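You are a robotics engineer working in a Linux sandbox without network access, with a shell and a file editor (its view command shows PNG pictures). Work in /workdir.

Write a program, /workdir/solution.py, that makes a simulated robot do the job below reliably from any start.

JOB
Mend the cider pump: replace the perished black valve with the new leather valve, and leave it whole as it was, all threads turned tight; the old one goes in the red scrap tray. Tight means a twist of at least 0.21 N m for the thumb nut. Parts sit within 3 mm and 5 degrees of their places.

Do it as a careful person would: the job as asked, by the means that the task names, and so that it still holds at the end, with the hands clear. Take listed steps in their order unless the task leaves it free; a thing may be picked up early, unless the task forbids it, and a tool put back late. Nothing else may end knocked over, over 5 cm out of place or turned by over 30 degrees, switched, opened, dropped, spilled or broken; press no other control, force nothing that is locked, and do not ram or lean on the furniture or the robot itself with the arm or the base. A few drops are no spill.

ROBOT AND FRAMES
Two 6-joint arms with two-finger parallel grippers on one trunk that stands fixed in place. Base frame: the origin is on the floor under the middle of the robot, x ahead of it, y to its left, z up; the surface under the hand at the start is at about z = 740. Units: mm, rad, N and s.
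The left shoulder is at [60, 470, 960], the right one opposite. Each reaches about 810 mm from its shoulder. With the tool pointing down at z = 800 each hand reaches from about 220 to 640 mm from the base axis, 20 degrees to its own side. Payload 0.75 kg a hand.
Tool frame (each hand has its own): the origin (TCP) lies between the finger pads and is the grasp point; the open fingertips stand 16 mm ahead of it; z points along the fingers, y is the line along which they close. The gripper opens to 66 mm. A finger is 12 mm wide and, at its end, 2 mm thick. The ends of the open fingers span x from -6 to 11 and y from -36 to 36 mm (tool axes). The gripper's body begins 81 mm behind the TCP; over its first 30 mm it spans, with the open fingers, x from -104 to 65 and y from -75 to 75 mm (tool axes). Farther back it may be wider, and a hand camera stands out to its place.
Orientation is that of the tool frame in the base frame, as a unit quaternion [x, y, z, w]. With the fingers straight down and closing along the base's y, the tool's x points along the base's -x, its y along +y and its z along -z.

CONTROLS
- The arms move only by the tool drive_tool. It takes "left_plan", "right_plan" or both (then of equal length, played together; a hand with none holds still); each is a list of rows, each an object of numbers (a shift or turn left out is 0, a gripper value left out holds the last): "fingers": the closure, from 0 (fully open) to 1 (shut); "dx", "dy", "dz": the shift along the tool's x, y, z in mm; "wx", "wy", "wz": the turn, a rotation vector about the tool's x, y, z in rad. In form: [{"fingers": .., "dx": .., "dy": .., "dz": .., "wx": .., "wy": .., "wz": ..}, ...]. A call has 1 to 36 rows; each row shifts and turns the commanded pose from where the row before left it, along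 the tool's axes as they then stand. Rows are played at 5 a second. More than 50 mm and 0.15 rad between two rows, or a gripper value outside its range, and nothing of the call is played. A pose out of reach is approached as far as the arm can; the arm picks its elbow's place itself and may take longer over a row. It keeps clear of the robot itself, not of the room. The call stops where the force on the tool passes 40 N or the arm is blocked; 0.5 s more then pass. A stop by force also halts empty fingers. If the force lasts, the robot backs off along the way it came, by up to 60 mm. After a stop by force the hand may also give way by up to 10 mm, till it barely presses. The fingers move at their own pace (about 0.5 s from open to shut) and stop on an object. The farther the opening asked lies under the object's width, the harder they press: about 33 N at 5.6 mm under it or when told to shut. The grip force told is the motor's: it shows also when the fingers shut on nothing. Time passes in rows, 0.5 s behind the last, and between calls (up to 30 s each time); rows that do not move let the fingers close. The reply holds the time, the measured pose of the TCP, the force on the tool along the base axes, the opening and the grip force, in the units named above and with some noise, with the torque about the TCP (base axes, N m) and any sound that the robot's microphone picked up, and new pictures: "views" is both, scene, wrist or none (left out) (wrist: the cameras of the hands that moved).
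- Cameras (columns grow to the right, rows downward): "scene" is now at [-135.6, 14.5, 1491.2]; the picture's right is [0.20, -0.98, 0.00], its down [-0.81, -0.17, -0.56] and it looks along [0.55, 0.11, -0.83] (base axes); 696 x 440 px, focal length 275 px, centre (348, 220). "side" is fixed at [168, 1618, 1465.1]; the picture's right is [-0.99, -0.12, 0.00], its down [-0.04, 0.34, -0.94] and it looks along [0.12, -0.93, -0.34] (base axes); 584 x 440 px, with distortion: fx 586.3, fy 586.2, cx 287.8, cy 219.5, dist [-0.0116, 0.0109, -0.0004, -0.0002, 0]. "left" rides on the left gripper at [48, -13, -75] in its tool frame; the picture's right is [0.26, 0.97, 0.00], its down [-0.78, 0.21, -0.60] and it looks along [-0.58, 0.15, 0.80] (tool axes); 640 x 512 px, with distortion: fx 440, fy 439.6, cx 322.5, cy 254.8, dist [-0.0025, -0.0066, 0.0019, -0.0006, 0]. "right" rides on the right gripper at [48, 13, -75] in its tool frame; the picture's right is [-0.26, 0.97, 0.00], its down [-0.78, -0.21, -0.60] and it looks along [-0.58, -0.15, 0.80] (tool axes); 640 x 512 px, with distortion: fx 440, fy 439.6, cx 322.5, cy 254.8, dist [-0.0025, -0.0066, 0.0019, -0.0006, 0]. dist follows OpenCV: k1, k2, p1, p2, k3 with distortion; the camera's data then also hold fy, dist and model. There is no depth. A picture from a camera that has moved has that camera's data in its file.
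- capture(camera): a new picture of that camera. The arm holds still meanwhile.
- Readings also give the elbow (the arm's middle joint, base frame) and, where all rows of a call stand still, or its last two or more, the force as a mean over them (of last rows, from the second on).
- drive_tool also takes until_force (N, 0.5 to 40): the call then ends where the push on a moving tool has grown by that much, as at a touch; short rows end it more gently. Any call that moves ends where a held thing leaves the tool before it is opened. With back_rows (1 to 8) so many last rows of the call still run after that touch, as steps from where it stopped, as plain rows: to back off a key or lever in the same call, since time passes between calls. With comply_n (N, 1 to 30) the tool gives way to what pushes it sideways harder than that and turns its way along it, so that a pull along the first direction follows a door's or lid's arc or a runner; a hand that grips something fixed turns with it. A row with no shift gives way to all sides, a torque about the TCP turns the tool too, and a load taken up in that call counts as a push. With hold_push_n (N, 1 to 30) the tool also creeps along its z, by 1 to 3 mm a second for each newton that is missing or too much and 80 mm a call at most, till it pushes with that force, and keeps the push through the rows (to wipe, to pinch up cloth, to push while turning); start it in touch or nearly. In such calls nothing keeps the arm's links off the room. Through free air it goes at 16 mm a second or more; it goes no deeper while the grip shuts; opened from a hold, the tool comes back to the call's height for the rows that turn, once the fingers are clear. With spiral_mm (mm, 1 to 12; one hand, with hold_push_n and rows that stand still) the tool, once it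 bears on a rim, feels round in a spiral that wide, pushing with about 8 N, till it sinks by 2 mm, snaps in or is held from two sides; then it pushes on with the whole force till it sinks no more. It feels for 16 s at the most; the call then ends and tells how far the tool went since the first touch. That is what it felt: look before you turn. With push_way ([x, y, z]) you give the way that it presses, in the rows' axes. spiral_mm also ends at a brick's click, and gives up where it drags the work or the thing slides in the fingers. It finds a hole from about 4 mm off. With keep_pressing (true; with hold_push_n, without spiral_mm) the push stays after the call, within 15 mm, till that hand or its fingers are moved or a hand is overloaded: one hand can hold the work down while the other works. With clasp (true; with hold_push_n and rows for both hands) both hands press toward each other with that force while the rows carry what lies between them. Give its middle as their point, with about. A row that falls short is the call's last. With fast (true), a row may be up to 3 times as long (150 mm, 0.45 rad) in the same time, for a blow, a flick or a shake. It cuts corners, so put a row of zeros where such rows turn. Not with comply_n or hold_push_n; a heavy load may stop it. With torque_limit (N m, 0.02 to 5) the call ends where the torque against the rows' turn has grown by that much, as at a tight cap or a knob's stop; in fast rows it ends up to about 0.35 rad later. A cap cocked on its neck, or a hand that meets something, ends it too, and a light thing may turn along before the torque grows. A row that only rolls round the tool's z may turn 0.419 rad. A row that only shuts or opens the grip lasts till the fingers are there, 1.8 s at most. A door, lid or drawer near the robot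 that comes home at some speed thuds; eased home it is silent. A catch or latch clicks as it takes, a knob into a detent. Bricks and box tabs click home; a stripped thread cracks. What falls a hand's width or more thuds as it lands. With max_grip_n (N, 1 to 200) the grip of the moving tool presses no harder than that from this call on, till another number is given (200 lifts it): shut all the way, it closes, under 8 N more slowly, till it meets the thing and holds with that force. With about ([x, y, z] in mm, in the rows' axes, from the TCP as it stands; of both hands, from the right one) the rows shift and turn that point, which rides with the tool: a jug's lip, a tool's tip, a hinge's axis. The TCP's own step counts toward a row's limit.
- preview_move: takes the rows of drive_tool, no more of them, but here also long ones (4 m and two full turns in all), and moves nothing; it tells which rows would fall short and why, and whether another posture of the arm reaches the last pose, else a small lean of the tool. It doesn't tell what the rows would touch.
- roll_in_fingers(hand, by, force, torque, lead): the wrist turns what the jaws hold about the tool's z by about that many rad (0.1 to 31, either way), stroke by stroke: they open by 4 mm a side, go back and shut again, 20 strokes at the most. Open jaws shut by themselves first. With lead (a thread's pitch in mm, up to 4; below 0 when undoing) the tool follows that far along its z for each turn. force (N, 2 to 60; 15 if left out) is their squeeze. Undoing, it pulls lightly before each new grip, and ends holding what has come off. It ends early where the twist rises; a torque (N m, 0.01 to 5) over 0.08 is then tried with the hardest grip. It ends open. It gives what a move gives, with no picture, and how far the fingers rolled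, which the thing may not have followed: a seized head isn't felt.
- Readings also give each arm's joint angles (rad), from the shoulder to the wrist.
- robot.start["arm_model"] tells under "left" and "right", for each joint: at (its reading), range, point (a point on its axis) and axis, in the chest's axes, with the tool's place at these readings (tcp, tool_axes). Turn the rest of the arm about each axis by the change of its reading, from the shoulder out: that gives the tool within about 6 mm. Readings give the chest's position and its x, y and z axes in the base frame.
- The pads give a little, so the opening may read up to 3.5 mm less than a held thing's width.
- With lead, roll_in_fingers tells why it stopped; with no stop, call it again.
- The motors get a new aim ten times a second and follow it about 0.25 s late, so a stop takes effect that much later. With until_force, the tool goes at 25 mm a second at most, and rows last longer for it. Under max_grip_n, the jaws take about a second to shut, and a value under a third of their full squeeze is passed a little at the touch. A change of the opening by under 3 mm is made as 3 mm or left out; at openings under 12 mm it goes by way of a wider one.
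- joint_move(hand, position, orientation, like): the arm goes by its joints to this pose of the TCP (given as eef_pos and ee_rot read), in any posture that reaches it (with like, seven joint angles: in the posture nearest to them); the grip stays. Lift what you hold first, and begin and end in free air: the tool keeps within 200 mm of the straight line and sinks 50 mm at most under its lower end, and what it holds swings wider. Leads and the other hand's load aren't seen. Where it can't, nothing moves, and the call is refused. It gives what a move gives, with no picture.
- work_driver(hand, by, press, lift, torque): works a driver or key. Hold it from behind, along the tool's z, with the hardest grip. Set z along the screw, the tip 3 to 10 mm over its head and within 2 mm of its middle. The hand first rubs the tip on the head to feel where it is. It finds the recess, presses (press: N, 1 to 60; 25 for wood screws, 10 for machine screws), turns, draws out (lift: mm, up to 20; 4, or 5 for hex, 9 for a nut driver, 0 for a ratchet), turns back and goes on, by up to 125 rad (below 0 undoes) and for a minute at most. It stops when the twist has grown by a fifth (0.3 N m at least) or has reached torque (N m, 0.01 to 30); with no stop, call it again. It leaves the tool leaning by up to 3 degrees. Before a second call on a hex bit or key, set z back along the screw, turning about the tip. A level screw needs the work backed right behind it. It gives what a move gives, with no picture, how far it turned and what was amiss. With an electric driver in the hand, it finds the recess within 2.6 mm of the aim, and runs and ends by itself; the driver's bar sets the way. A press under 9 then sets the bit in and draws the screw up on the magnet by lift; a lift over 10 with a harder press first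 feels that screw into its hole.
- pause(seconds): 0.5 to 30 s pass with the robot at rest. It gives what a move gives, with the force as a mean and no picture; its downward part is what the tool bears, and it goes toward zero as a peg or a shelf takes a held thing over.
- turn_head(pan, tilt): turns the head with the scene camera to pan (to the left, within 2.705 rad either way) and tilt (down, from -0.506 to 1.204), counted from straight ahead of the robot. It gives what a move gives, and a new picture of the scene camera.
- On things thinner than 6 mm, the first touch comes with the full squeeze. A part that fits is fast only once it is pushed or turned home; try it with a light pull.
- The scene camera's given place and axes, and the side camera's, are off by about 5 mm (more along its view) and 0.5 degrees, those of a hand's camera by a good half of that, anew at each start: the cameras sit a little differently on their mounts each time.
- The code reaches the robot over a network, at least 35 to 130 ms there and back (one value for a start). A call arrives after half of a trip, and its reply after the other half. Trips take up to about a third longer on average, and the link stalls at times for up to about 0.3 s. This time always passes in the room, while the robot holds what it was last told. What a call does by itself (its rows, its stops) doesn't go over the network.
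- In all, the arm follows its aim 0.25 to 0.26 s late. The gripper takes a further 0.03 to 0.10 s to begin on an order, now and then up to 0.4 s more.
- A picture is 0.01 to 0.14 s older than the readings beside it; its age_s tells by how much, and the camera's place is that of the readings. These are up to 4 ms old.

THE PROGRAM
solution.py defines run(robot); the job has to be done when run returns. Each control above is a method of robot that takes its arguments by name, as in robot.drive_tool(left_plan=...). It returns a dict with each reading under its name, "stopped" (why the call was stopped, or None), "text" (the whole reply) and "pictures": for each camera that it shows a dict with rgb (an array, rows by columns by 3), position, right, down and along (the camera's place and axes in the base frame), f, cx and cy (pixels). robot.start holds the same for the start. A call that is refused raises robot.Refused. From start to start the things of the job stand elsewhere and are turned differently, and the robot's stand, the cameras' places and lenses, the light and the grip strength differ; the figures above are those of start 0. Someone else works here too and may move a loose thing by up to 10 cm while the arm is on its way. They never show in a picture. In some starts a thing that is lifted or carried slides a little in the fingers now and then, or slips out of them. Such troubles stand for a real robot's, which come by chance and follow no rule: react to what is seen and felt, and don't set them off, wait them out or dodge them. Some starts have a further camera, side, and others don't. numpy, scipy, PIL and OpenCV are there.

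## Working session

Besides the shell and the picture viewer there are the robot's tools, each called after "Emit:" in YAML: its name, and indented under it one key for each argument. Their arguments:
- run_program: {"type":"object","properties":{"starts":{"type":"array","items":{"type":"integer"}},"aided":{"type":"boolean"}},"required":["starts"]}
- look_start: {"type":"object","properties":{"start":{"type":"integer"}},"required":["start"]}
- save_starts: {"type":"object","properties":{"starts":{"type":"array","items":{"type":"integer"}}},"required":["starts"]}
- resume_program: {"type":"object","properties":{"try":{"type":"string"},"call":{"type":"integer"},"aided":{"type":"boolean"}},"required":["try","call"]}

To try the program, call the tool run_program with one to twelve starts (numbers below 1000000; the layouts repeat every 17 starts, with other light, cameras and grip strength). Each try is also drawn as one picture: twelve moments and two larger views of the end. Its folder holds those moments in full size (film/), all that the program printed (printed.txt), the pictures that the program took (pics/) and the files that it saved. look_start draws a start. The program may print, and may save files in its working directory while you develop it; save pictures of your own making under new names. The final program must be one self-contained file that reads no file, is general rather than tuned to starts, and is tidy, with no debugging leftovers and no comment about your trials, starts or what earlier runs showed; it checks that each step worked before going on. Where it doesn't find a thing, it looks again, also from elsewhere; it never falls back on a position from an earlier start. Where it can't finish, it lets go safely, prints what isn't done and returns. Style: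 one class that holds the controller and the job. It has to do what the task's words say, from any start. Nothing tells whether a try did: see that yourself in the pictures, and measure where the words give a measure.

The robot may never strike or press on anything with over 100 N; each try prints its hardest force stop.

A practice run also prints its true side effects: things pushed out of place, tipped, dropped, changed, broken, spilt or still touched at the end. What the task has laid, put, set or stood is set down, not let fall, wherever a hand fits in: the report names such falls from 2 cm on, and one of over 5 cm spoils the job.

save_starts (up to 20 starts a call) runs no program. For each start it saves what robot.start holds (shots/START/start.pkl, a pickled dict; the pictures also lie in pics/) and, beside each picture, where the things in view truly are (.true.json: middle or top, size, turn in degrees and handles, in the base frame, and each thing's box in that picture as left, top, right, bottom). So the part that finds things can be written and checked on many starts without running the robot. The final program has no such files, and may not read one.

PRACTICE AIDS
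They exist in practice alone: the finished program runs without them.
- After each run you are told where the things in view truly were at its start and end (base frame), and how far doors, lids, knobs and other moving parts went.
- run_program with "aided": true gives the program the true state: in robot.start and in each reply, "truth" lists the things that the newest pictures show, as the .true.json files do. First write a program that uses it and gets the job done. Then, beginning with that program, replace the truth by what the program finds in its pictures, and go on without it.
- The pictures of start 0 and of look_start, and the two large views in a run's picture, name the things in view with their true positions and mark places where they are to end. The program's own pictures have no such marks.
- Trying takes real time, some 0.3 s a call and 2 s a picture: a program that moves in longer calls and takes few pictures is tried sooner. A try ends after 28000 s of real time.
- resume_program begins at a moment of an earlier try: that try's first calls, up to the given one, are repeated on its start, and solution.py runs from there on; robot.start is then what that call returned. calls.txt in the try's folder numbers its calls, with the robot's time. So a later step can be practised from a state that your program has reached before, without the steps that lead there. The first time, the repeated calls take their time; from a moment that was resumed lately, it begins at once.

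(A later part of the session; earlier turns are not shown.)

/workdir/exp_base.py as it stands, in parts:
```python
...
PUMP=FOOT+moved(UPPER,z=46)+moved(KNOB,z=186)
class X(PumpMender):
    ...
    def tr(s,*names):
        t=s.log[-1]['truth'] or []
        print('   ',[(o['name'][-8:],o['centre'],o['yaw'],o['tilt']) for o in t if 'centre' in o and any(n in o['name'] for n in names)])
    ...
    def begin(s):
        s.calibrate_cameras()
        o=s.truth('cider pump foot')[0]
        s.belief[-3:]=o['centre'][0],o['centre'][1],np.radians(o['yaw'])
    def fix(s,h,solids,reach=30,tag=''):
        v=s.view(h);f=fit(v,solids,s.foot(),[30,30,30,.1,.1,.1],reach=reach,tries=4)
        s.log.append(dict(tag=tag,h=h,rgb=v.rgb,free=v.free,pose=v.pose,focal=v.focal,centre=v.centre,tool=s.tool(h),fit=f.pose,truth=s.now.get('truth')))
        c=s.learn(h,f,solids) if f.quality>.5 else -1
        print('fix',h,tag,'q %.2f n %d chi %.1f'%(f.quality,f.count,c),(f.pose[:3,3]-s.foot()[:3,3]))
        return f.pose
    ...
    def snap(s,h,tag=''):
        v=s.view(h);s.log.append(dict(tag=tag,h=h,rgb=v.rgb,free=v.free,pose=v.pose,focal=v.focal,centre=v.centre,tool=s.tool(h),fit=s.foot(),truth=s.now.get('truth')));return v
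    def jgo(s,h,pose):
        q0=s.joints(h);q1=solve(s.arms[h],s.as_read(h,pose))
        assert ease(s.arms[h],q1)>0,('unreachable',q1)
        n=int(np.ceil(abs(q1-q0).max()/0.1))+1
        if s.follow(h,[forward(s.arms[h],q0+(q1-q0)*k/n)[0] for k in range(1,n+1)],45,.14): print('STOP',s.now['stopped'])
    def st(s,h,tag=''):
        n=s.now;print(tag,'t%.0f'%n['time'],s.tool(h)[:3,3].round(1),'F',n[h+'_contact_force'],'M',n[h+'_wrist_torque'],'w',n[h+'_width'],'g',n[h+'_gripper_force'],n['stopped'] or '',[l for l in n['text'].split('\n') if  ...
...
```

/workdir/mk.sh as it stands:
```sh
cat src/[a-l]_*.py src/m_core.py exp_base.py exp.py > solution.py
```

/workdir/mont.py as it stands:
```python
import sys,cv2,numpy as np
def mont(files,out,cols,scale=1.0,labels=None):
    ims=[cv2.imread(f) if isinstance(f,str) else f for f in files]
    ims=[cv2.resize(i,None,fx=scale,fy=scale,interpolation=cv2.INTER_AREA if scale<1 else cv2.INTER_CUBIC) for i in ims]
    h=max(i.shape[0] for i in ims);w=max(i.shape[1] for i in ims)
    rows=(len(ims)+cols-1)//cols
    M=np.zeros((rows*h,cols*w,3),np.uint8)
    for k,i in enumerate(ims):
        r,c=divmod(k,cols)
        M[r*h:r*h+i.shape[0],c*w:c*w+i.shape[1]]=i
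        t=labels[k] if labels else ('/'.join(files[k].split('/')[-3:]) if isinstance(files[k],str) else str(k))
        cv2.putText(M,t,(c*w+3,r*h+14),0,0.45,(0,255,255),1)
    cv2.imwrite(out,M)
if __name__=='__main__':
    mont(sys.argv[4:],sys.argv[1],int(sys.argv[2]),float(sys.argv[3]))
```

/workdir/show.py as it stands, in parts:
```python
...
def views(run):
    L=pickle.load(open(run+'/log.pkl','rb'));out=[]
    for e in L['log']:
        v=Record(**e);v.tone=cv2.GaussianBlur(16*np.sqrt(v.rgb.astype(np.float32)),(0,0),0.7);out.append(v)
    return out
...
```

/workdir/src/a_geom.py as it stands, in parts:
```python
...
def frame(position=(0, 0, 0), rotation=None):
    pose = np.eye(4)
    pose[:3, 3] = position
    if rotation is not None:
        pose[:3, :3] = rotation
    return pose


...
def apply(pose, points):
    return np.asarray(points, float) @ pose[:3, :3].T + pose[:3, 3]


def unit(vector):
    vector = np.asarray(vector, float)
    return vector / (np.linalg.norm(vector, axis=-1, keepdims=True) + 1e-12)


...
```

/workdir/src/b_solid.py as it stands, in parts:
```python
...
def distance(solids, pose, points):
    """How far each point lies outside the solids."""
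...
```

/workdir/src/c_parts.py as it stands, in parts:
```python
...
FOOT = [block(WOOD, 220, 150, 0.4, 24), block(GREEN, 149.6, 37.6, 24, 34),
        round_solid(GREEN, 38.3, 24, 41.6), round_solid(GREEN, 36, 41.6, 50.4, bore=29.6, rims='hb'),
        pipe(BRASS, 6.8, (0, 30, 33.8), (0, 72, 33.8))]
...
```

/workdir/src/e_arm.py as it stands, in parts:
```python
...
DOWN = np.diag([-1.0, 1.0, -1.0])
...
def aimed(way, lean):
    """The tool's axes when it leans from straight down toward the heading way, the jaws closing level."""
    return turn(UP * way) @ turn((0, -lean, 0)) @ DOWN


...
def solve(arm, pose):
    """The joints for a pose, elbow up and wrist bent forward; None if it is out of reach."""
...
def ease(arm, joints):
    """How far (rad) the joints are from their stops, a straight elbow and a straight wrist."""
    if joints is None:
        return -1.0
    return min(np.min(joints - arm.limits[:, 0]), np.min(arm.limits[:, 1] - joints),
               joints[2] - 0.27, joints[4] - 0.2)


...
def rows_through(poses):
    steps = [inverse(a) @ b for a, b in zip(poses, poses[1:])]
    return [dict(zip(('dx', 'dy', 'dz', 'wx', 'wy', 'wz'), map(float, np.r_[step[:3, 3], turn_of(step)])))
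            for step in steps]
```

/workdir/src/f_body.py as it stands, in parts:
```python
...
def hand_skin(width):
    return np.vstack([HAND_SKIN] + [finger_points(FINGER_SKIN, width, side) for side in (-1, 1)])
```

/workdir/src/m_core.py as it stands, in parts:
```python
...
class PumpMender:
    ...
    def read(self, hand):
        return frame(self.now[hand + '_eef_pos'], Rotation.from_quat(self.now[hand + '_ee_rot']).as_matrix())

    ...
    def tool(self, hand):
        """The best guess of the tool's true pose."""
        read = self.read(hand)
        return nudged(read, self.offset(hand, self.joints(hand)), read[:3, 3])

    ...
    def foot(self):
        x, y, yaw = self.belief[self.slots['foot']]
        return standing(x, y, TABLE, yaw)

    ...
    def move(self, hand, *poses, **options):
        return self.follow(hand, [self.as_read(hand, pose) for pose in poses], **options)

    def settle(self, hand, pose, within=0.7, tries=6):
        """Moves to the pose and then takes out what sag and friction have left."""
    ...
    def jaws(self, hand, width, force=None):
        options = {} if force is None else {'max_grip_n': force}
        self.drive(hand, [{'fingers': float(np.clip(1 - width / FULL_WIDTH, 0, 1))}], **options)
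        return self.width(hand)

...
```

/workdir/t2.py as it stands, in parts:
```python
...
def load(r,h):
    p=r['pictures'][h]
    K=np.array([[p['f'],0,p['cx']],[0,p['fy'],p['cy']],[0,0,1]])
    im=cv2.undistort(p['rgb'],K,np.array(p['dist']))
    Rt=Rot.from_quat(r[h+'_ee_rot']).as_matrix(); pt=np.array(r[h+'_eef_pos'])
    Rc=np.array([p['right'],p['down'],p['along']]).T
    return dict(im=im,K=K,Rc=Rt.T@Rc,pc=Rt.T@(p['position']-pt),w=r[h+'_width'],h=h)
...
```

```bash
cd /workdir; cat lay.py dbg.py show.py t10.py; ls runs; tail -5 runs/020_start9/calls.txt; cat runs/020_start9/printed.txt | tail -20; python3 -c "
import json;print(json.dumps(json.load(open('shots/9/pics/000_scene.true.json')),indent=0)[:3000])" 2>/dev/null | tr '\n' ' '; ls shots/9 shots/9/pics
```

```text
from dbg import *
def layout(i):
    S=pickle.load(open(f'/workdir/shots/{i}/start.pkl','rb'));T={}
    for f in glob.glob(f'/workdir/shots/{i}/pics/*.true.json'):
        d=json.load(open(f))
        for o in (d if isinstance(d,list) else d['things']):
            if 'centre' in o: T[o['name']]=o
    chest=frame(S['chest position'],np.array(S['chest axes']).T)
    arms={h:make_arm(S['arm_model'][h],chest) for h in ('left','right')}
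    o=T['cider pump foot'];return S,T,arms,standing(o['centre'][0],o['centre'][1],740,np.radians(o['yaw']))
import pickle,json,glob,sys,os,time
for _f in sorted(glob.glob('/workdir/src/[a-l]_*.py')): exec(open(_f).read())
from mont import mont
np.set_printoptions(suppress=True,linewidth=200,precision=2)
def readpose(r,h): return frame(r[h+'_eef_pos'],Rotation.from_quat(r[h+'_ee_rot']).as_matrix())
def draw(v,items,sc=1,gam=0.7,sp=4):
    im=cv2.resize((255*(v.rgb[...,::-1]/255.)**gam).astype(np.uint8),None,fx=sc,fy=sc,interpolation=cv2.INTER_CUBIC)
    fr=cv2.resize(v.free.astype(np.uint8),None,fx=sc,fy=sc,interpolation=cv2.INTER_NEAREST)==0
    im[...,0][fr]=np.minimum(im[...,0][fr].astype(int)+50,255)
    for k,(S,M) in enumerate(items):
        P,T=visible_outline(v,S,M,[it for j,it in enumerate(items) if j!=k],sp)
        for p in (project(v,apply(M,P))+0.5)*sc-0.5: cv2.circle(im,tuple(int(c*16) for c in p),12,[(255,0,255),(0,255,0),(255,255,0),(0,0,255)][k%4],-1,cv2.LINE_AA,4)
    return im
from dbg import *
def views(run):
    L=pickle.load(open(run+'/log.pkl','rb'));out=[]
    for e in L['log']:
        v=Record(**e);v.tone=cv2.GaussianBlur(16*np.sqrt(v.rgb.astype(np.float32)),(0,0),0.7);out.append(v)
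    return out
if __name__=='__main__':
    V=views(glob.glob('runs/'+sys.argv[1]+'*')[0]);idx=[int(a) for a in sys.argv[4:]] or range(len(V))
    mont([(255*(V[i].rgb[...,::-1]/255.)**.8).astype(np.uint8) for i in idx],'v/m1.png',int(sys.argv[2]),float(sys.argv[3]),[f'{i} {V[i].h} {V[i].tag}' for i in idx])
from lay import *
PUMP=FOOT+moved(UPPER,z=46)+moved(KNOB,z=186)
def room(S,F,pose,w):
    p=apply(pose,hand_skin(w));q=p[np.linalg.norm(p[:,:2]-F[:2,3],axis=1)<170];q=q[q[:,2]<1000]
    return min(distance(S,F,q).min() if len(q) else 50,p[:,2].min()-740)
F0=standing(0,0,740)
A=np.arange(-31,32)*.1
NR={l:np.array([room(PUMP,F0,frame((-58,0,740+178),aimed(a,l)),36) for a in A]) for l in (0,.12,.24,.36,.48,.6,.72,.84,.96,1.1,1.25)}
for l in NR: print('nut %.2f'%l,''.join(str(int(np.clip(r,0,9))) for r in NR[l]))
for i in (1,4,5,6,8,9,11,14,15,3):
    S,T,arms,F=layout(i);yaw=heading(F[:3,0]);out='%2d %s %4.0f |'%(i,F[:2,3].round(),np.degrees(yaw))
    for h,sx in (('left',1),('right',1)):
        best=[]
        for l in NR:
            ok=np.array([NR[l][k]>2.5 and ease(arms[h],solve(arms[h],frame(apply(F,(58*sx,0,178)),aimed(yaw+a+(sx>0)*np.pi,l))))>.12 for k,a in enumerate(A)])
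            n=max([len(s) for s in ''.join(map(str,ok*1)).split('0')]);best.append(max(n-1,0))
        out+=' '+','.join('%2d'%b for b in best)+' |'
    print(out)
002_start0
003_start0
004_start9
005_start0
005_start1
005_start10
006_start9
007_start9
008_start9
009_start3
009_start9
010_start9
011_start9
012_start9
013_start9
014_start3
015_start3
015_start5
015_start9
016_start5
016_start9
017_start9
018_start9
019_start9
020_start9
362 557.0 s drive_tool
363 557.1 s capture
364 558.8 s drive_tool
365 560.4 s drive_tool
366 561.4 s drive_tool
fix left  q 0.68 n 269 chi 2.0 [-1.9   0.37 -0.12]
fix left  q 0.64 n 276 chi 0.7 [-0.39  0.18  0.84]
nut 0.83 [426.99  69.3  894.61] [428.03  68.61 963.57] [[330.0, 335.0, 749.0], [425.0, 69.0, 907.0]]
nut 0.81 [427.56  69.77 896.14] [425.59  68.78 918.99] [[330.0, 335.0, 749.0], [425.0, 69.0, 907.0]]
 t488 [427.2  69.3 923.5] F [-4.3, 5.3, -1.4] M [-0.06, -0.13, 0.0] w 35.9 g 0.1  
nut 0.77 [428.1   70.07 898.09] [427.19  69.31 923.46] [[330.0, 335.0, 749.0], [425.0, 69.0, 908.0]]
 t516 [427.1  68.9 925.5] F [-1.0, 1.2, -0.1] M [-0.09, -0.14, -0.03] w 35.9 g 0.0  
nut 0.76 [427.98  69.31 899.59] [427.09  68.9  925.45] [[330.0, 335.0, 749.0], [425.0, 69.0, 910.0]]
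 t543 [426.8  69.9 925.9] F [-2.9, 2.5, 0.4] M [-0.08, -0.12, -0.01] w 27.0 g 32.5  
nut 0.78 [428.53  69.06 900.3 ] [426.79  69.89 925.86] [[330.0, 335.0, 749.0], [425.0, 69.0, 912.0]]
    [('ump foot', [406.0, 123.0, 822.0], -70.0, 0), ('humb nut', [330.0, 335.0, 749.0], -169.0, 0), ('humb nut', [425.0, 69.0, 935.0], -127.0, 0)]
    [('ump foot', [406.0, 123.0, 822.0], -70.0, 0), ('humb nut', [330.0, 335.0, 749.0], -169.0, 0), ('humb nut', [300.0, 398.0, 749.0], -108.0, 0)]
{ "time_s": 0.0, "things": [ { "name": "cider pump foot", "centre": [ 377.0, 117.0, 822.0 ], "size": [ 220.0, 150.0, 163.0 ], "yaw": -83.0, "tilt": 0, "foot_top_z": [ 740.0, 903.0 ], "box": [ 335, 238, 449, 335 ] }, { "name": "new leather valve", "centre": [ 450.0, 490.0, 753.0 ], "size": [ 54.0, 54.0, 18.0 ], "yaw": -90.0, "tilt": 0, "foot_top_z": [ 744.0, 762.0 ], "box": [ 210, 381, 253, 410 ] }, { "name": "copper barrel", "centre": [ 377.0, 117.0, 836.0 ], "size": [ 56.0, 56.0, 100.0 ], "yaw": -83.0, "tilt": 0, "foot_top_z": [ 786.0, 886.0 ], "box": [ 380, 229, 413, 283 ] }, { "name": "pump plunger", "centre": [ 377.0, 117.0, 875.0 ], "size": [ 47.0, 47.0, 125.0 ], "yaw": -83.0, "tilt": 0, "foot_top_z": [ 813.0, 938.0 ], "box": [ 394, 206, 401, 215 ] }, { "name": "pump head", "centre": [ 359.0, 115.0, 899.0 ], "size": [ 140.0, 94.0, 27.0 ], "yaw": -83.0, "tilt": 0, "foot_top_z": [ 885.0, 912.0 ], "box": [ 380, 211, 434, 239 ] }, { "name": "thumb nut", "centre": [ 371.0, 174.0, 905.0 ], "size": [ 28.0, 28.0, 18.0 ], "yaw": -83.0, "tilt": 0, "foot_top_z": [ 896.0, 914.0 ], "box": [ 379, 218, 396, 232 ] }, { "name": "thumb nut", "centre": [ 384.0, 59.0, 905.0 ], "size": [ 28.0, 28.0, 18.0 ], "yaw": -83.0, "tilt": 0, "foot_top_z": [ 896.0, 914.0 ], "box": [ 401, 202, 414, 214 ] }, { "name": "plunger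 grip", "centre": [ 377.0, 117.0, 946.0 ], "size": [ 36.0, 36.0, 39.0 ], "yaw": -83.0, "tilt": 0, "foot_top_z": [ 926.0, 965.0 ], "box": [ 387, 182, 409, 206 ] }, { "name": "red scrap tray", "top": [ 514.0, -104.0, 744.0 ], "size": [ 120.0, 120.0 ], "yaw": -76.0 }, { "name": "white spares dish", "centre": [ 450.0, 490.0, 746.0 ], "size": [ 120.0, 120.0, 12.0 ], "yaw": -90.0, "tilt": 0, "foot_top_z": [ 740.0, 752.0 ], "box": [ 170, 363, 290, 436 ] }, { "name": "pump leaflet", "centre": [ 694.0, 260.0, 873.0 ], "size": [ 420.0, 193.0, 265.0 ], "yaw": -79.0, "tilt": 0, "foot_top_z": [ 740.0, 1005.0 ], "box": [ 79, 141, 297, 365 ] }, { "name": "red scrap tray", "centre": [ 514.0, -104.0, 752.0 ], "size": [ 130.0, 130.0, 25.0 ], "yaw": -76.0, "tilt": 0, "foot_top_z": [ 740.0, 765.0 ], "box": [ 344, 235, 381, 266 ] } ] } shots/9:
pics
start.pkl

shots/9/pics:
000_left.json
000_left.png
000_left.true.json
000_right.json
000_right.png
000_right.true.json
000_scene.json
000_scene.png
000_scene.true.json
000_side.json
000_side.png
000_side.true.json
```

View /workdir/start0/pics/000_scene.png

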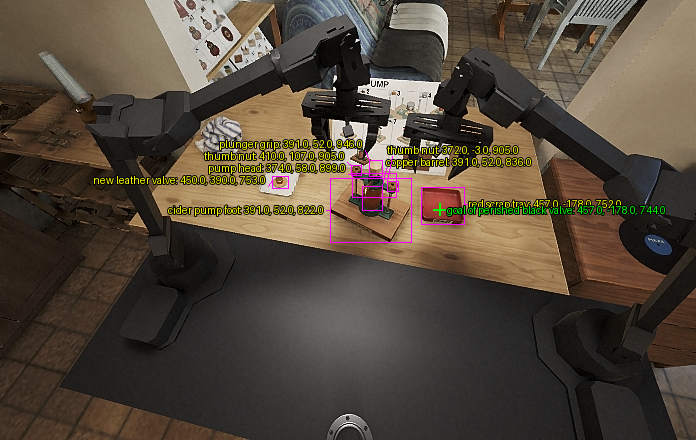

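```bash
cd /workdir; cat >> exp_base.py <<'EOF'
def gaze(x,h,target,way,lean,dist,up=0.):
    R=aimed(way,lean);M=x.mounts[h];ray=R@M[:3,:3]@unit([0,-up,1])
    return frame(np.array(target)-ray*dist-R@M[:3,3],R)
def down(x,h,n=14,f=4):
    T=x.tool(h);return x.move(h,frame([0,0,-n])@T,step=2.,until_force=f)
EOF
cat > exp.py <<'EOF'
RESUME=('020_start9',9)
def job(x):
    P=PUMP;yaw=x.belief[-1];F=x.foot();w=yaw+np.pi/2;h='left';o='right'
    print(F[:3,3],np.degrees(yaw))
    G=gaze(x,o,apply(F,[0,0,115]),1.05,.45,290,.1);print(G[:3,3],ease(x.arms[o],solve(x.arms[o],G)))
    x.jgo(o,G);x.fix(o,P,40)
    def at(y,z): return frame(apply(x.foot(),[0,y,z]),aimed(x.belief[-1]+np.pi/2,np.pi/2))
    for y,z in ((-130,200),(-100,116),(0,116)): print(solve(x.arms[h],at(y,z)))
    x.jgo(h,at(-130,220));x.st(h);x.fix(h,P,60)
    x.move(h,at(-100,116));x.settle(h,at(-90,116),2,2);x.fix(h,P,40,'pre');x.st(h)
    x.settle(h,at(-45,116),1.5,3);x.fix(h,P,30,'near');x.snap(o,'near')
    x.settle(h,at(0,116),1.2,3);x.st(h,'at');x.snap(h,'at');x.snap(o,'at')
    x.keep['grasp']=x.read(h)
    x.jaws(h,0,200);x.st(h,'shut');x.snap(o,'shut');x.tr('barrel','head','plunger','foot')
    for z in (126,140,160):
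        x.move(h,at(0,z),step=4.);x.st(h,'up');x.snap(o,'up%d'%z);x.tr('barrel','head','plunger','foot','cage','black')
    x.snap(h,'held')
EOF
sh mk.sh
```

```text
(no output)
```

Emit:
resume_program:
  try: "020_start9"
  call: 366
  aided: true

```text
start 9: the program ran to its end; ended at 589 s after 27 calls; force stops 0; side effects: cp barrel is still touched; picture: runs/021_start9/film.png
truly, at the start (base frame, mm): cider pump foot middle [377.0, 117.0, 822.0], turned -83.0 degrees; new leather valve middle [450.0, 490.0, 753.0], turned -90.0 degrees; copper barrel middle [377.0, 117.0, 836.0], turned -83.0 degrees; pump plunger middle [377.0, 117.0, 875.0], turned -83.0 degrees; pump head middle [359.0, 115.0, 899.0], turned -83.0 degrees; thumb nut middle [371.0, 174.0, 905.0], turned -83.0 degrees; thumb nut middle [384.0, 59.0, 905.0], turned -83.0 degrees; plunger grip middle [377.0, 117.0, 946.0], turned -83.0 degrees; red scrap tray top [514.0, -104.0, 744.0], turned -76.0 degrees; white spares dish middle [450.0, 490.0, 746.0], turned -90.0 degrees; pump leaflet middle [694.0, 260.0, 873.0], turned -79.0 degrees; red scrap tray middle [514.0, -104.0, 752.0], turned -76.0 degrees
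truly, at the end (base frame, mm): cider pump foot middle [406.0, 123.0, 822.0], turned -70.0 degrees; new leather valve middle [450.0, 490.0, 753.0], turned -90.0 degrees; valve guard middle [405.0, 128.0, 799.0], turned -70.0 degrees; copper barrel middle [407.0, 129.0, 876.0], turned -70.0 degrees; pump plunger middle [406.0, 128.0, 899.0], turned -70.0 degrees; pump head middle [390.0, 120.0, 939.0], turned -70.0 degrees; thumb nut middle [330.0, 335.0, 749.0], turned -169.0 degrees; thumb nut middle [300.0, 398.0, 749.0], turned -108.0 degrees; plunger grip middle [406.0, 127.0, 969.0], turned -70.0 degrees; perished black valve middle [406.0, 124.0, 791.0], turned -71.0 degrees; red scrap tray top [514.0, -104.0, 744.0], turned -76.0 degrees; red scrap tray middle [514.0, -104.0, 752.0], turned -76.0 degrees; pump leaflet middle [694.0, 260.0, 873.0], turned -79.0 degrees; white spares dish middle [450.0, 490.0, 746.0], turned -90.0 degrees
[408.36 124.85 740.  ] -71.01074603289837
[305.58  -3.4  971.1 ] 0.667776915112696
fix right  q 0.79 n 1076 chi 8.0 [ 0.95 -0.38  0.75]
[ 1.49  0.72  1.61 -1.38  1.76  2.35]
[ 1.43  0.91  1.59 -1.41  1.69  2.51]
[ 1.2   0.89  1.64 -1.59  1.56  2.53]
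 t570 [333.  119.7 963.6] F [7.2, 28.6, 7.3] M [-0.49, 0.51, -0.36] w 65.9 g 0.0  
fix left  q 0.87 n 55 chi 1.2 [-5.19 -0.42  0.67]
fix left pre q 0.69 n 562 chi 1.1 [-0.2   0.39 -0.1 ]
 t574 [326.   96.7 872.8] F [0.0, 1.3, 1.2] M [0.03, -0.09, 0.18] w 65.9 g 0.1  
fix left near q 0.69 n 554 chi 0.6 [0.55 0.72 0.02]
at t581 [406.9 123.6 855.9] F [1.6, -2.6, -2.6] M [-0.04, 0.15, -0.14] w 65.9 g 0.0  
shut t583 [406.7 124.  855.8] F [0.6, -0.1, 0.6] M [-0.12, 0.11, -0.17] w 53.2 g 33.3  
    [('ump foot', [406.0, 123.0, 822.0], -70.0, 0), ('r barrel', [407.0, 124.0, 836.0], -71.0, 0), (' plunger', [407.0, 124.0, 875.0], -70.0, 0), ('ump head', [389.0, 118.0, 899.0], -71.0, 0), ('ger grip', [407.0, 124.0, 946.0], -70.0, 0)]
up t584 [406.  125.  855.8] F [3.4, -9.6, -10.2] M [0.0, -0.33, 0.11] w 53.2 g 32.7  
    [('ump foot', [406.0, 123.0, 822.0], -70.0, 0), ('r barrel', [406.0, 125.0, 836.0], -71.0, 0), (' plunger', [407.0, 124.0, 875.0], -70.0, 0), ('ump head', [389.0, 118.0, 899.0], -70.0, 0), ('ger grip', [407.0, 124.0, 946.0], -70.0, 0)]
up t587 [405.3 126.5 870.4] F [2.8, -8.0, -16.8] M [-0.05, 0.04, -0.21] w 53.2 g 32.8  
    [('ump foot', [406.0, 123.0, 822.0], -70.0, 0), ('r barrel', [405.0, 127.0, 851.0], -71.0, 1), (' plunger', [405.0, 125.0, 876.0], -71.0, 1), ('ump head', [389.0, 118.0, 914.0], -70.0, 1), ('ger grip', [406.0, 125.0, 946.0], -71.0, 1), ('ck valve', [406.0, 124.0, 791.0], -71.0, 0)]
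up t589 [407.  128.5 895.8] F [2.3, -5.6, -17.1] M [-0.06, 0.16, -0.1] w 53.2 g 33.0  
    [('ump foot', [406.0, 123.0, 822.0], -70.0, 0), ('r barrel', [407.0, 129.0, 876.0], -70.0, 1), (' plunger', [406.0, 128.0, 899.0], -70.0, 1), ('ump head', [390.0, 120.0, 939.0], -70.0, 1), ('ger grip', [406.0, 127.0, 969.0], -70.0, 1), ('ck valve', [406.0, 124.0, 791.0], -71.0, 0)]
```

```bash
cd /workdir; python3 show.py 021 4 0.75
```

```text
(no output)
```

View /workdir/v/m1.png

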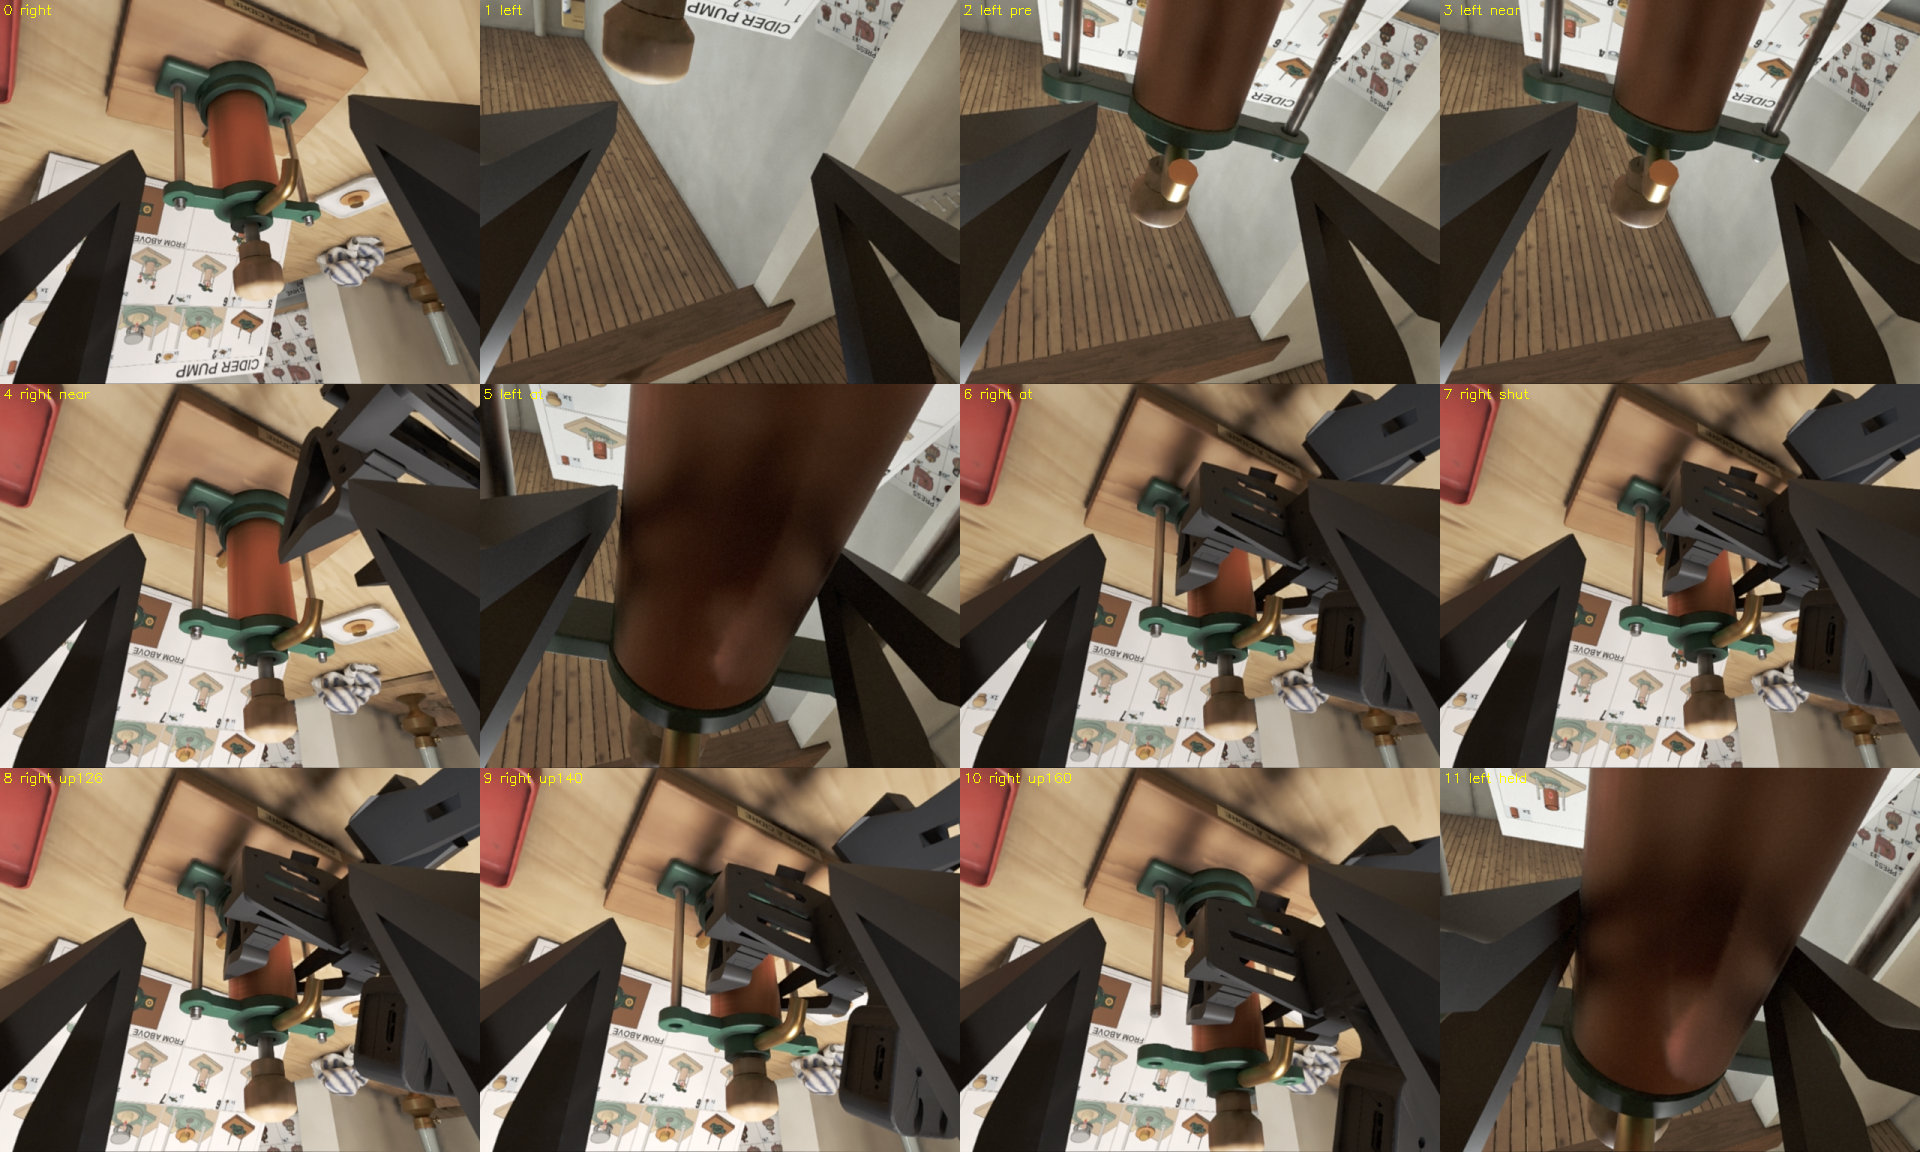

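```bash
cd /workdir; tail -28 runs/021_start9/calls.txt; ls runs/021_start9 runs/021_start9/film
```

```text
366 561.4 s drive_tool
367 564.9 s drive_tool
368 565.0 s capture
369 570.3 s drive_tool
370 570.4 s capture
371 571.8 s drive_tool
372 573.4 s drive_tool
373 574.2 s drive_tool
374 574.4 s capture
375 575.5 s drive_tool
376 576.4 s drive_tool
377 577.2 s drive_tool
378 577.3 s capture
379 577.8 s capture
380 579.4 s drive_tool
381 580.3 s drive_tool
382 581.1 s drive_tool
383 581.2 s capture
384 581.4 s capture
385 582.9 s drive_tool
386 583.0 s capture
387 584.3 s drive_tool
388 584.4 s capture
389 586.7 s drive_tool
390 586.8 s capture
391 589.1 s drive_tool
392 589.2 s capture
393 589.4 s capture
runs/021_start9:
calls.txt
film
film.png
log.pkl
pics
printed.txt
solution.py

runs/021_start9/film:
00_445s.png
01_471s.png
02_471s.png
03_498s.png
04_498s.png
05_526s.png
06_526s.png
07_555s.png
08_555s.png
09_584s.png
10_584s.png
11_589s.png
```

View /workdir/runs/021_start9/film.png

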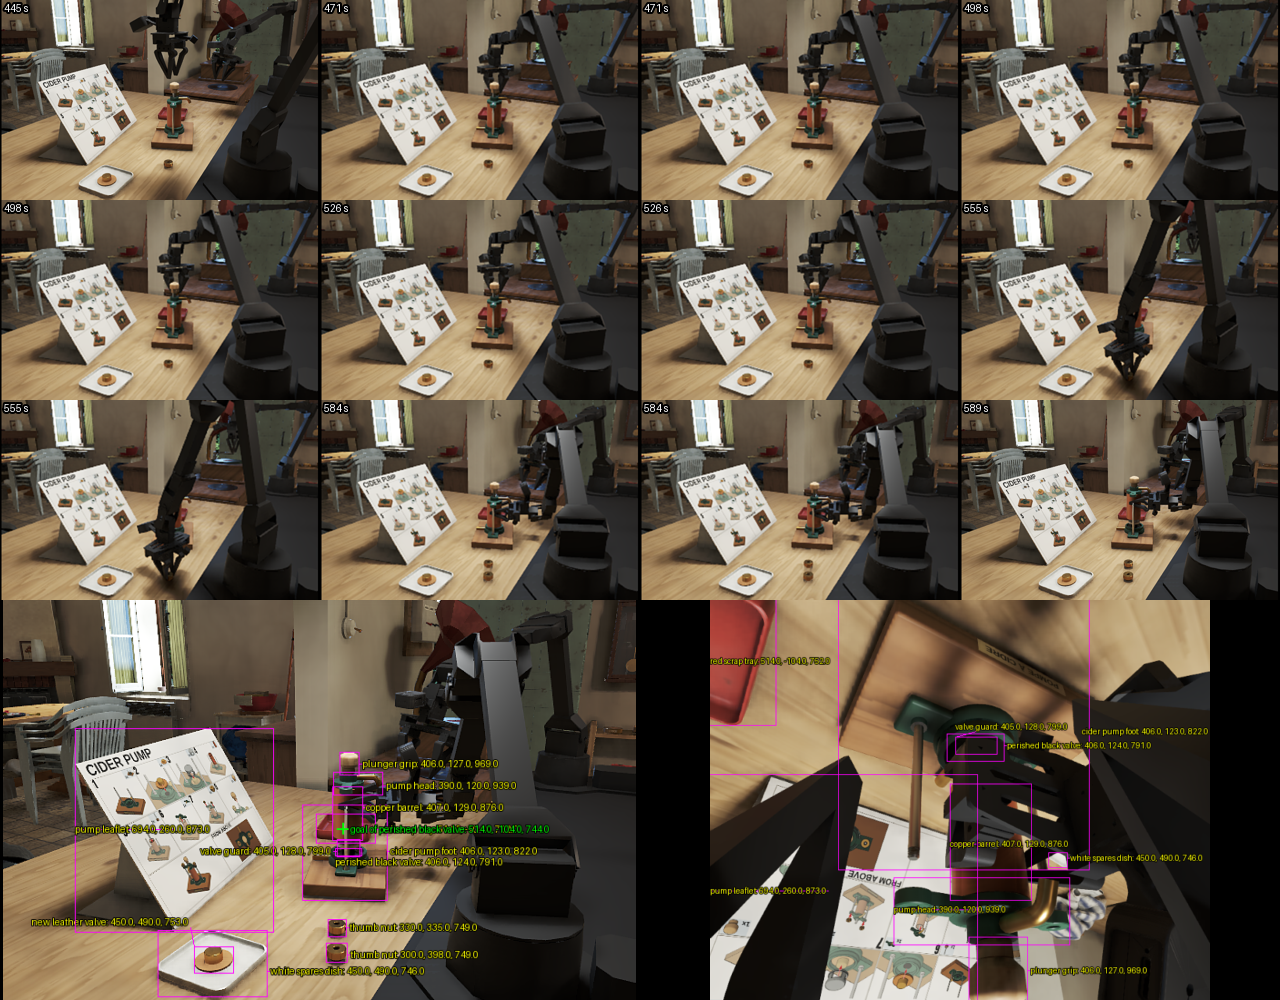

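```bash
cd /workdir; python3 -c "
from show import *
V=views('runs/021_start9')
for v in V: print(v.h,v.tag,v.tool[:3,3],v.tool[:3,2])
"; ls runs/021_start9/pics | tail -30; cat runs/021_start9/pics/374_left.json | head -c 900
```

```text
right  [304.23  -4.95 965.46] [ 0.21  0.36 -0.91]
left  [332.96 119.74 963.63] [0.87 0.49 0.01]
left pre [325.76  96.47 872.54] [0.93 0.36 0.  ]
left near [326.09  96.33 872.6 ] [0.93 0.36 0.  ]
right near [312.21 -21.32 941.44] [ 0.19  0.28 -0.94]
left at [406.85 123.61 855.9 ] [0.94 0.34 0.  ]
right at [312.51 -20.52 942.53] [ 0.2   0.28 -0.94]
right shut [312.51 -20.32 943.03] [ 0.2   0.28 -0.94]
right up126 [312.51 -20.22 943.43] [ 0.2   0.29 -0.94]
right up140 [312.31 -20.22 943.93] [ 0.2   0.29 -0.94]
right up160 [312.41 -20.02 944.33] [ 0.2   0.29 -0.94]
left held [406.99 128.5  895.81] [ 0.93  0.35 -0.  ]
421_right.json
421_right.png
423_left.json
423_left.png
427_left.json
427_left.png
431_left.json
431_left.png
432_right.json
432_right.png
436_left.json
436_left.png
437_right.json
437_right.png
439_right.json
439_right.png
442_right.json
442_right.png
444_right.json
444_right.png
446_right.json
446_right.png
447_left.json
447_left.pngcat: runs/021_start9/pics/374_left.json: No such file or directory
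```

```bash
cd /workdir
cat > exp.py <<'EOF'
RESUME=('021_start9',9)
def job(x):
    P=PUMP;yaw=x.belief[-1];F=x.foot();w=yaw+np.pi/2;h='left';o='right'
    x.move(o,frame([0,-80,60])@x.tool(o));x.jgo(o,frame((300,-380,1050),DOWN))
    def at(y,z): return frame(apply(x.foot(),[0,y,z]),aimed(x.belief[-1]+np.pi/2,np.pi/2))
    x.move(h,at(-50,162));x.snap(h,'back50')
    x.move(h,at(-120,162));x.snap(h,'back120')
    R=aimed(.87,np.pi/2)
    x.jgo(h,frame((280,275,900),R));x.st(h)
    x.move(h,frame((280,275,740+85),R));x.settle(h,frame((280,275,740+78),R),2,2);x.st(h)
    down(x,h,25,5);x.st(h,'down');x.snap(h,'down');x.jaws(h,66);x.st(h,'open')
    T=x.tool(h);x.move(h,frame(T[:3,3]-T[:3,2]*90+[0,0,4],R));x.snap(h,'parked');x.tr('barrel','head','plunger','foot','nut')
    x.move(h,frame([0,0,200])@x.tool(h))
    for way,lean,d in ((-.5,.3,230),(-.5,-.2,200),(w,.3,170),(w,.6,130),(w,0,130)):
        G=gaze(x,h,apply(F,[0,0,60]),way,lean,d,0.05)
        if distance(FOOT,F,apply(G,hand_skin(66))).min()<8: print('skip');continue
        x.jgo(h,G);x.fix(h,FOOT,40)
    for t in x.log[-1]['truth']:
        if 'valve' in t['name']: print(t)
EOF
sh mk.sh
```

```text
(no output)
```

Emit:
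resume_program:
  try: "021_start9"
  call: 393
  aided: true

```text
start 9: the program ran to its end; ended at 621 s after 22 calls; force stops 0; side effects: none; picture: runs/022_start9/film.png
truly, at the start (base frame, mm): cider pump foot middle [377.0, 117.0, 822.0], turned -83.0 degrees; new leather valve middle [450.0, 490.0, 753.0], turned -90.0 degrees; copper barrel middle [377.0, 117.0, 836.0], turned -83.0 degrees; pump plunger middle [377.0, 117.0, 875.0], turned -83.0 degrees; pump head middle [359.0, 115.0, 899.0], turned -83.0 degrees; thumb nut middle [371.0, 174.0, 905.0], turned -83.0 degrees; thumb nut middle [384.0, 59.0, 905.0], turned -83.0 degrees; plunger grip middle [377.0, 117.0, 946.0], turned -83.0 degrees; red scrap tray top [514.0, -104.0, 744.0], turned -76.0 degrees; white spares dish middle [450.0, 490.0, 746.0], turned -90.0 degrees; pump leaflet middle [694.0, 260.0, 873.0], turned -79.0 degrees; red scrap tray middle [514.0, -104.0, 752.0], turned -76.0 degrees
truly, at the end (base frame, mm): cider pump foot middle [406.0, 123.0, 822.0], turned -70.0 degrees; new leather valve middle [450.0, 490.0, 753.0], turned -90.0 degrees; valve guard middle [405.0, 128.0, 799.0], turned -70.0 degrees; copper barrel middle [270.0, 261.0, 790.0], turned -36.0 degrees; pump plunger middle [365.0, 196.0, 794.0], turned -40.0 degrees; pump head middle [393.0, 222.0, 814.0], turned -41.0 degrees; thumb nut middle [330.0, 335.0, 749.0], turned -169.0 degrees; thumb nut middle [300.0, 398.0, 749.0], turned -108.0 degrees; plunger grip middle [410.0, 250.0, 797.0], turned -40.0 degrees; perished black valve middle [406.0, 124.0, 791.0], turned -71.0 degrees; red scrap tray top [514.0, -104.0, 744.0], turned -76.0 degrees; red scrap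 tray middle [514.0, -104.0, 752.0], turned -76.0 degrees; pump leaflet middle [694.0, 260.0, 873.0], turned -79.0 degrees; white spares dish middle [450.0, 490.0, 746.0], turned -90.0 degrees
 t599 [281.5 274.  901.3] F [0.9, -5.0, -17.3] M [-0.08, 0.1, -0.17] w 53.2 g 32.6  
 t602 [280.3 276.7 871. ] F [-0.7, 3.9, -6.1] M [0.2, -0.18, 0.01] w 53.2 g 33.1  
down t605 [280.3 276.7 871. ] F [-1.1, 3.1, -5.5] M [0.26, -0.21, 0.01] w 53.2 g 32.8  
open t607 [279.6 277.9 869.4] F [-0.3, -0.2, -3.4] M [0.24, -0.19, 0.09] w 65.9 g 0.0 stopped in row 1 (left hand): the arm was blocked (hand on the robot's body); the commanded pose is now the measured one 
    [('ump foot', [406.0, 123.0, 822.0], -70.0, 0), ('r barrel', [270.0, 263.0, 790.0], -39.0, 0), (' plunger', [249.0, 238.0, 868.0], -40.0, 41), ('ump head', [224.0, 209.0, 886.0], -40.0, 41), ('humb nut', [330.0, 335.0, 749.0], -169.0, 0), ('humb nut', [300.0, 398.0, 749.0], -108.0, 0), ('ger grip', [219.0, 204.0, 921.0], -40.0, 41)]
fix left  q 0.65 n 758 chi 4.3 [0.93 0.76 0.23]
fix left  q 0.66 n 766 chi 1.7 [0.37 0.33 0.45]
fix left  q 0.53 n 703 chi 4.5 [-0.61 -0.06  1.53]
skip
skip
{'name': 'new leather valve', 'centre': [450.0, 490.0, 753.0], 'size': [54.0, 54.0, 18.0], 'yaw': -90.0, 'tilt': 0, 'foot_top_z': [744.0, 762.0]}
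{'name': 'valve guard', 'centre': [405.0, 128.0, 799.0], 'size': [45.0, 45.0, 27.0], 'yaw': -70.0, 'tilt': 0, 'foot_top_z': [786.0, 813.0]}
{'name': 'perished black valve', 'centre': [406.0, 124.0, 791.0], 'size': [54.0, 54.0, 18.0], 'yaw': -71.0, 'tilt': 0, 'foot_top_z': [782.0, 800.0]}
```

```bash
cd /workdir; python3 show.py 022 4 0.75; tail -24 runs/022_start9/calls.txt | head -12
```

```text
392 589.2 s capture
393 589.4 s capture
394 590.6 s drive_tool
395 594.5 s drive_tool
396 595.6 s drive_tool
397 595.7 s capture
398 596.8 s drive_tool
399 596.9 s capture
400 598.8 s drive_tool
401 599.8 s drive_tool
402 600.6 s drive_tool
403 601.5 s drive_tool
```

View /workdir/v/m1.png

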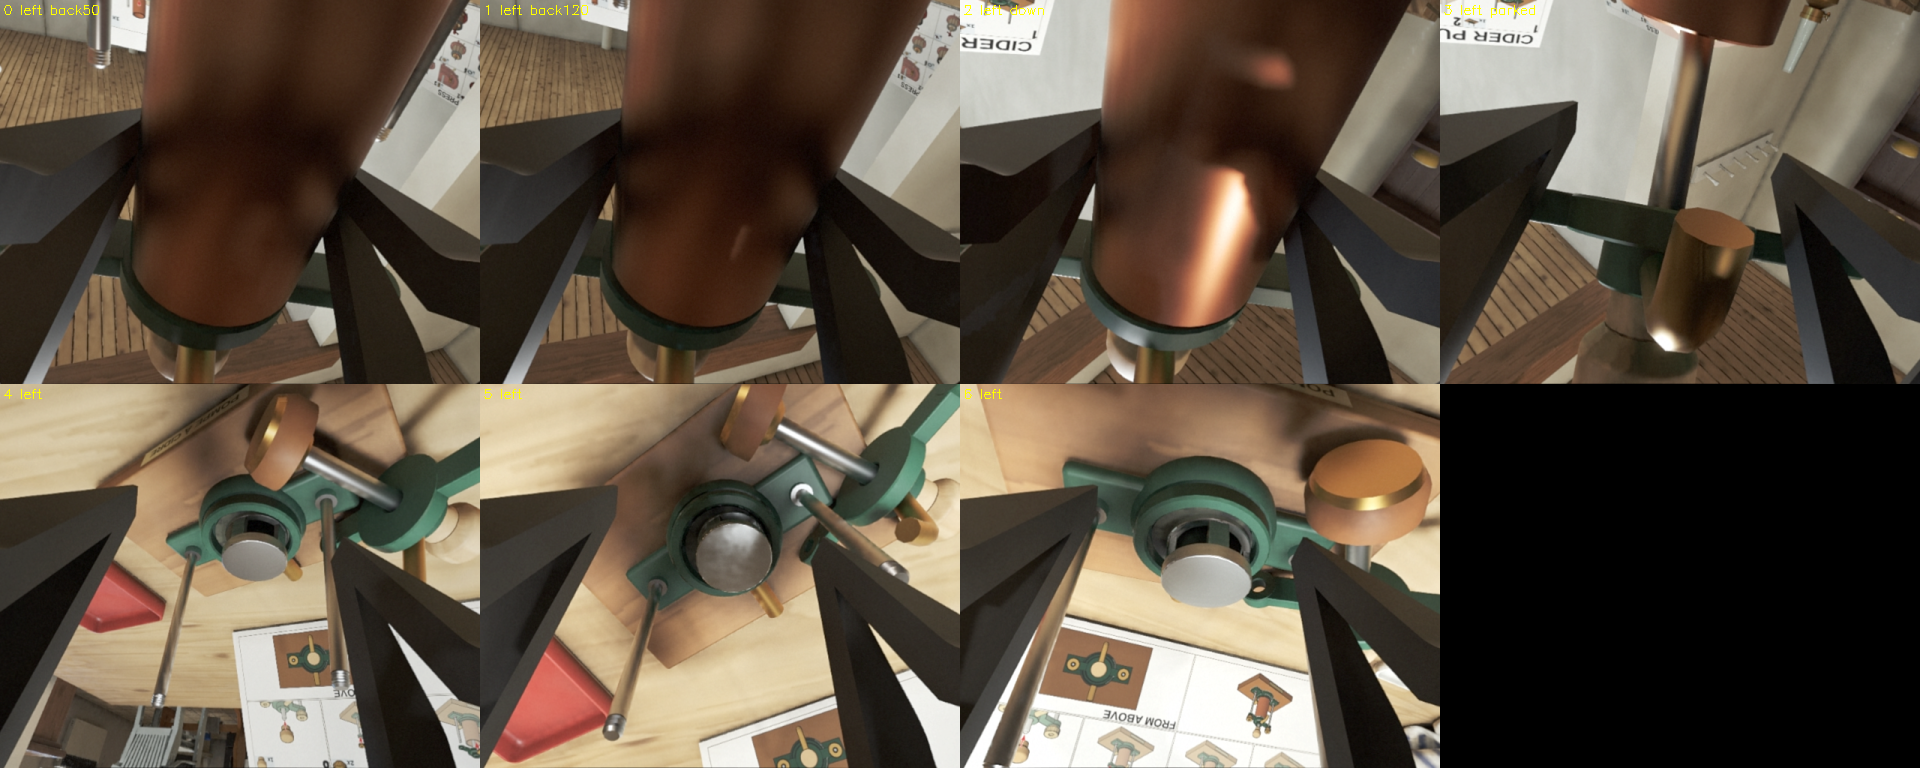

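View /workdir/runs/022_start9/film.png

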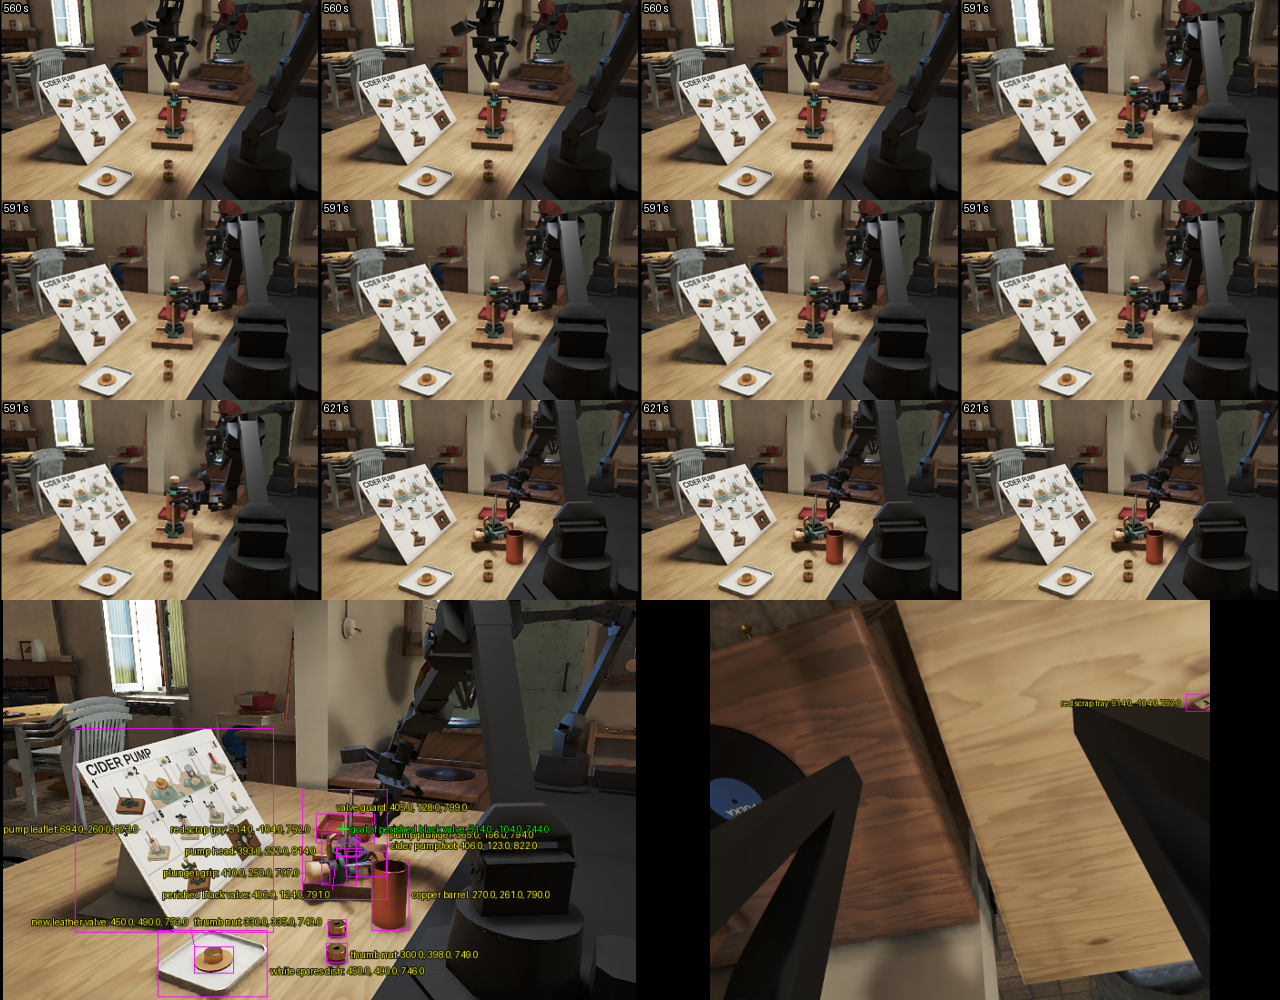

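```bash
cd /workdir; cat > exp.py <<'EOF'
RESUME=None
def job(x):
    x.begin();h='left'
    def pv(poses):
        P=[x.read(h)]+poses
        return x.robot.preview_move(**{h+'_plan':rows_through(P)})
    R=aimed(.87,np.pi/2)
    x.jgo(h,frame((300,250,1050),R))
    for X_,Y_,w in ((280,275,.87),(330,275,.87),(380,275,.87),(430,275,.87)):
        R=aimed(w,np.pi/2)
        r=pv([frame((X_,Y_,1000),R)]+[frame((X_,Y_,z),R) for z in range(900,760,-15)])
        print(X_,Y_,w,r['text'][:900]);print([k for k in r])
EOF
sh mk.sh
```

```text
(no output)
```

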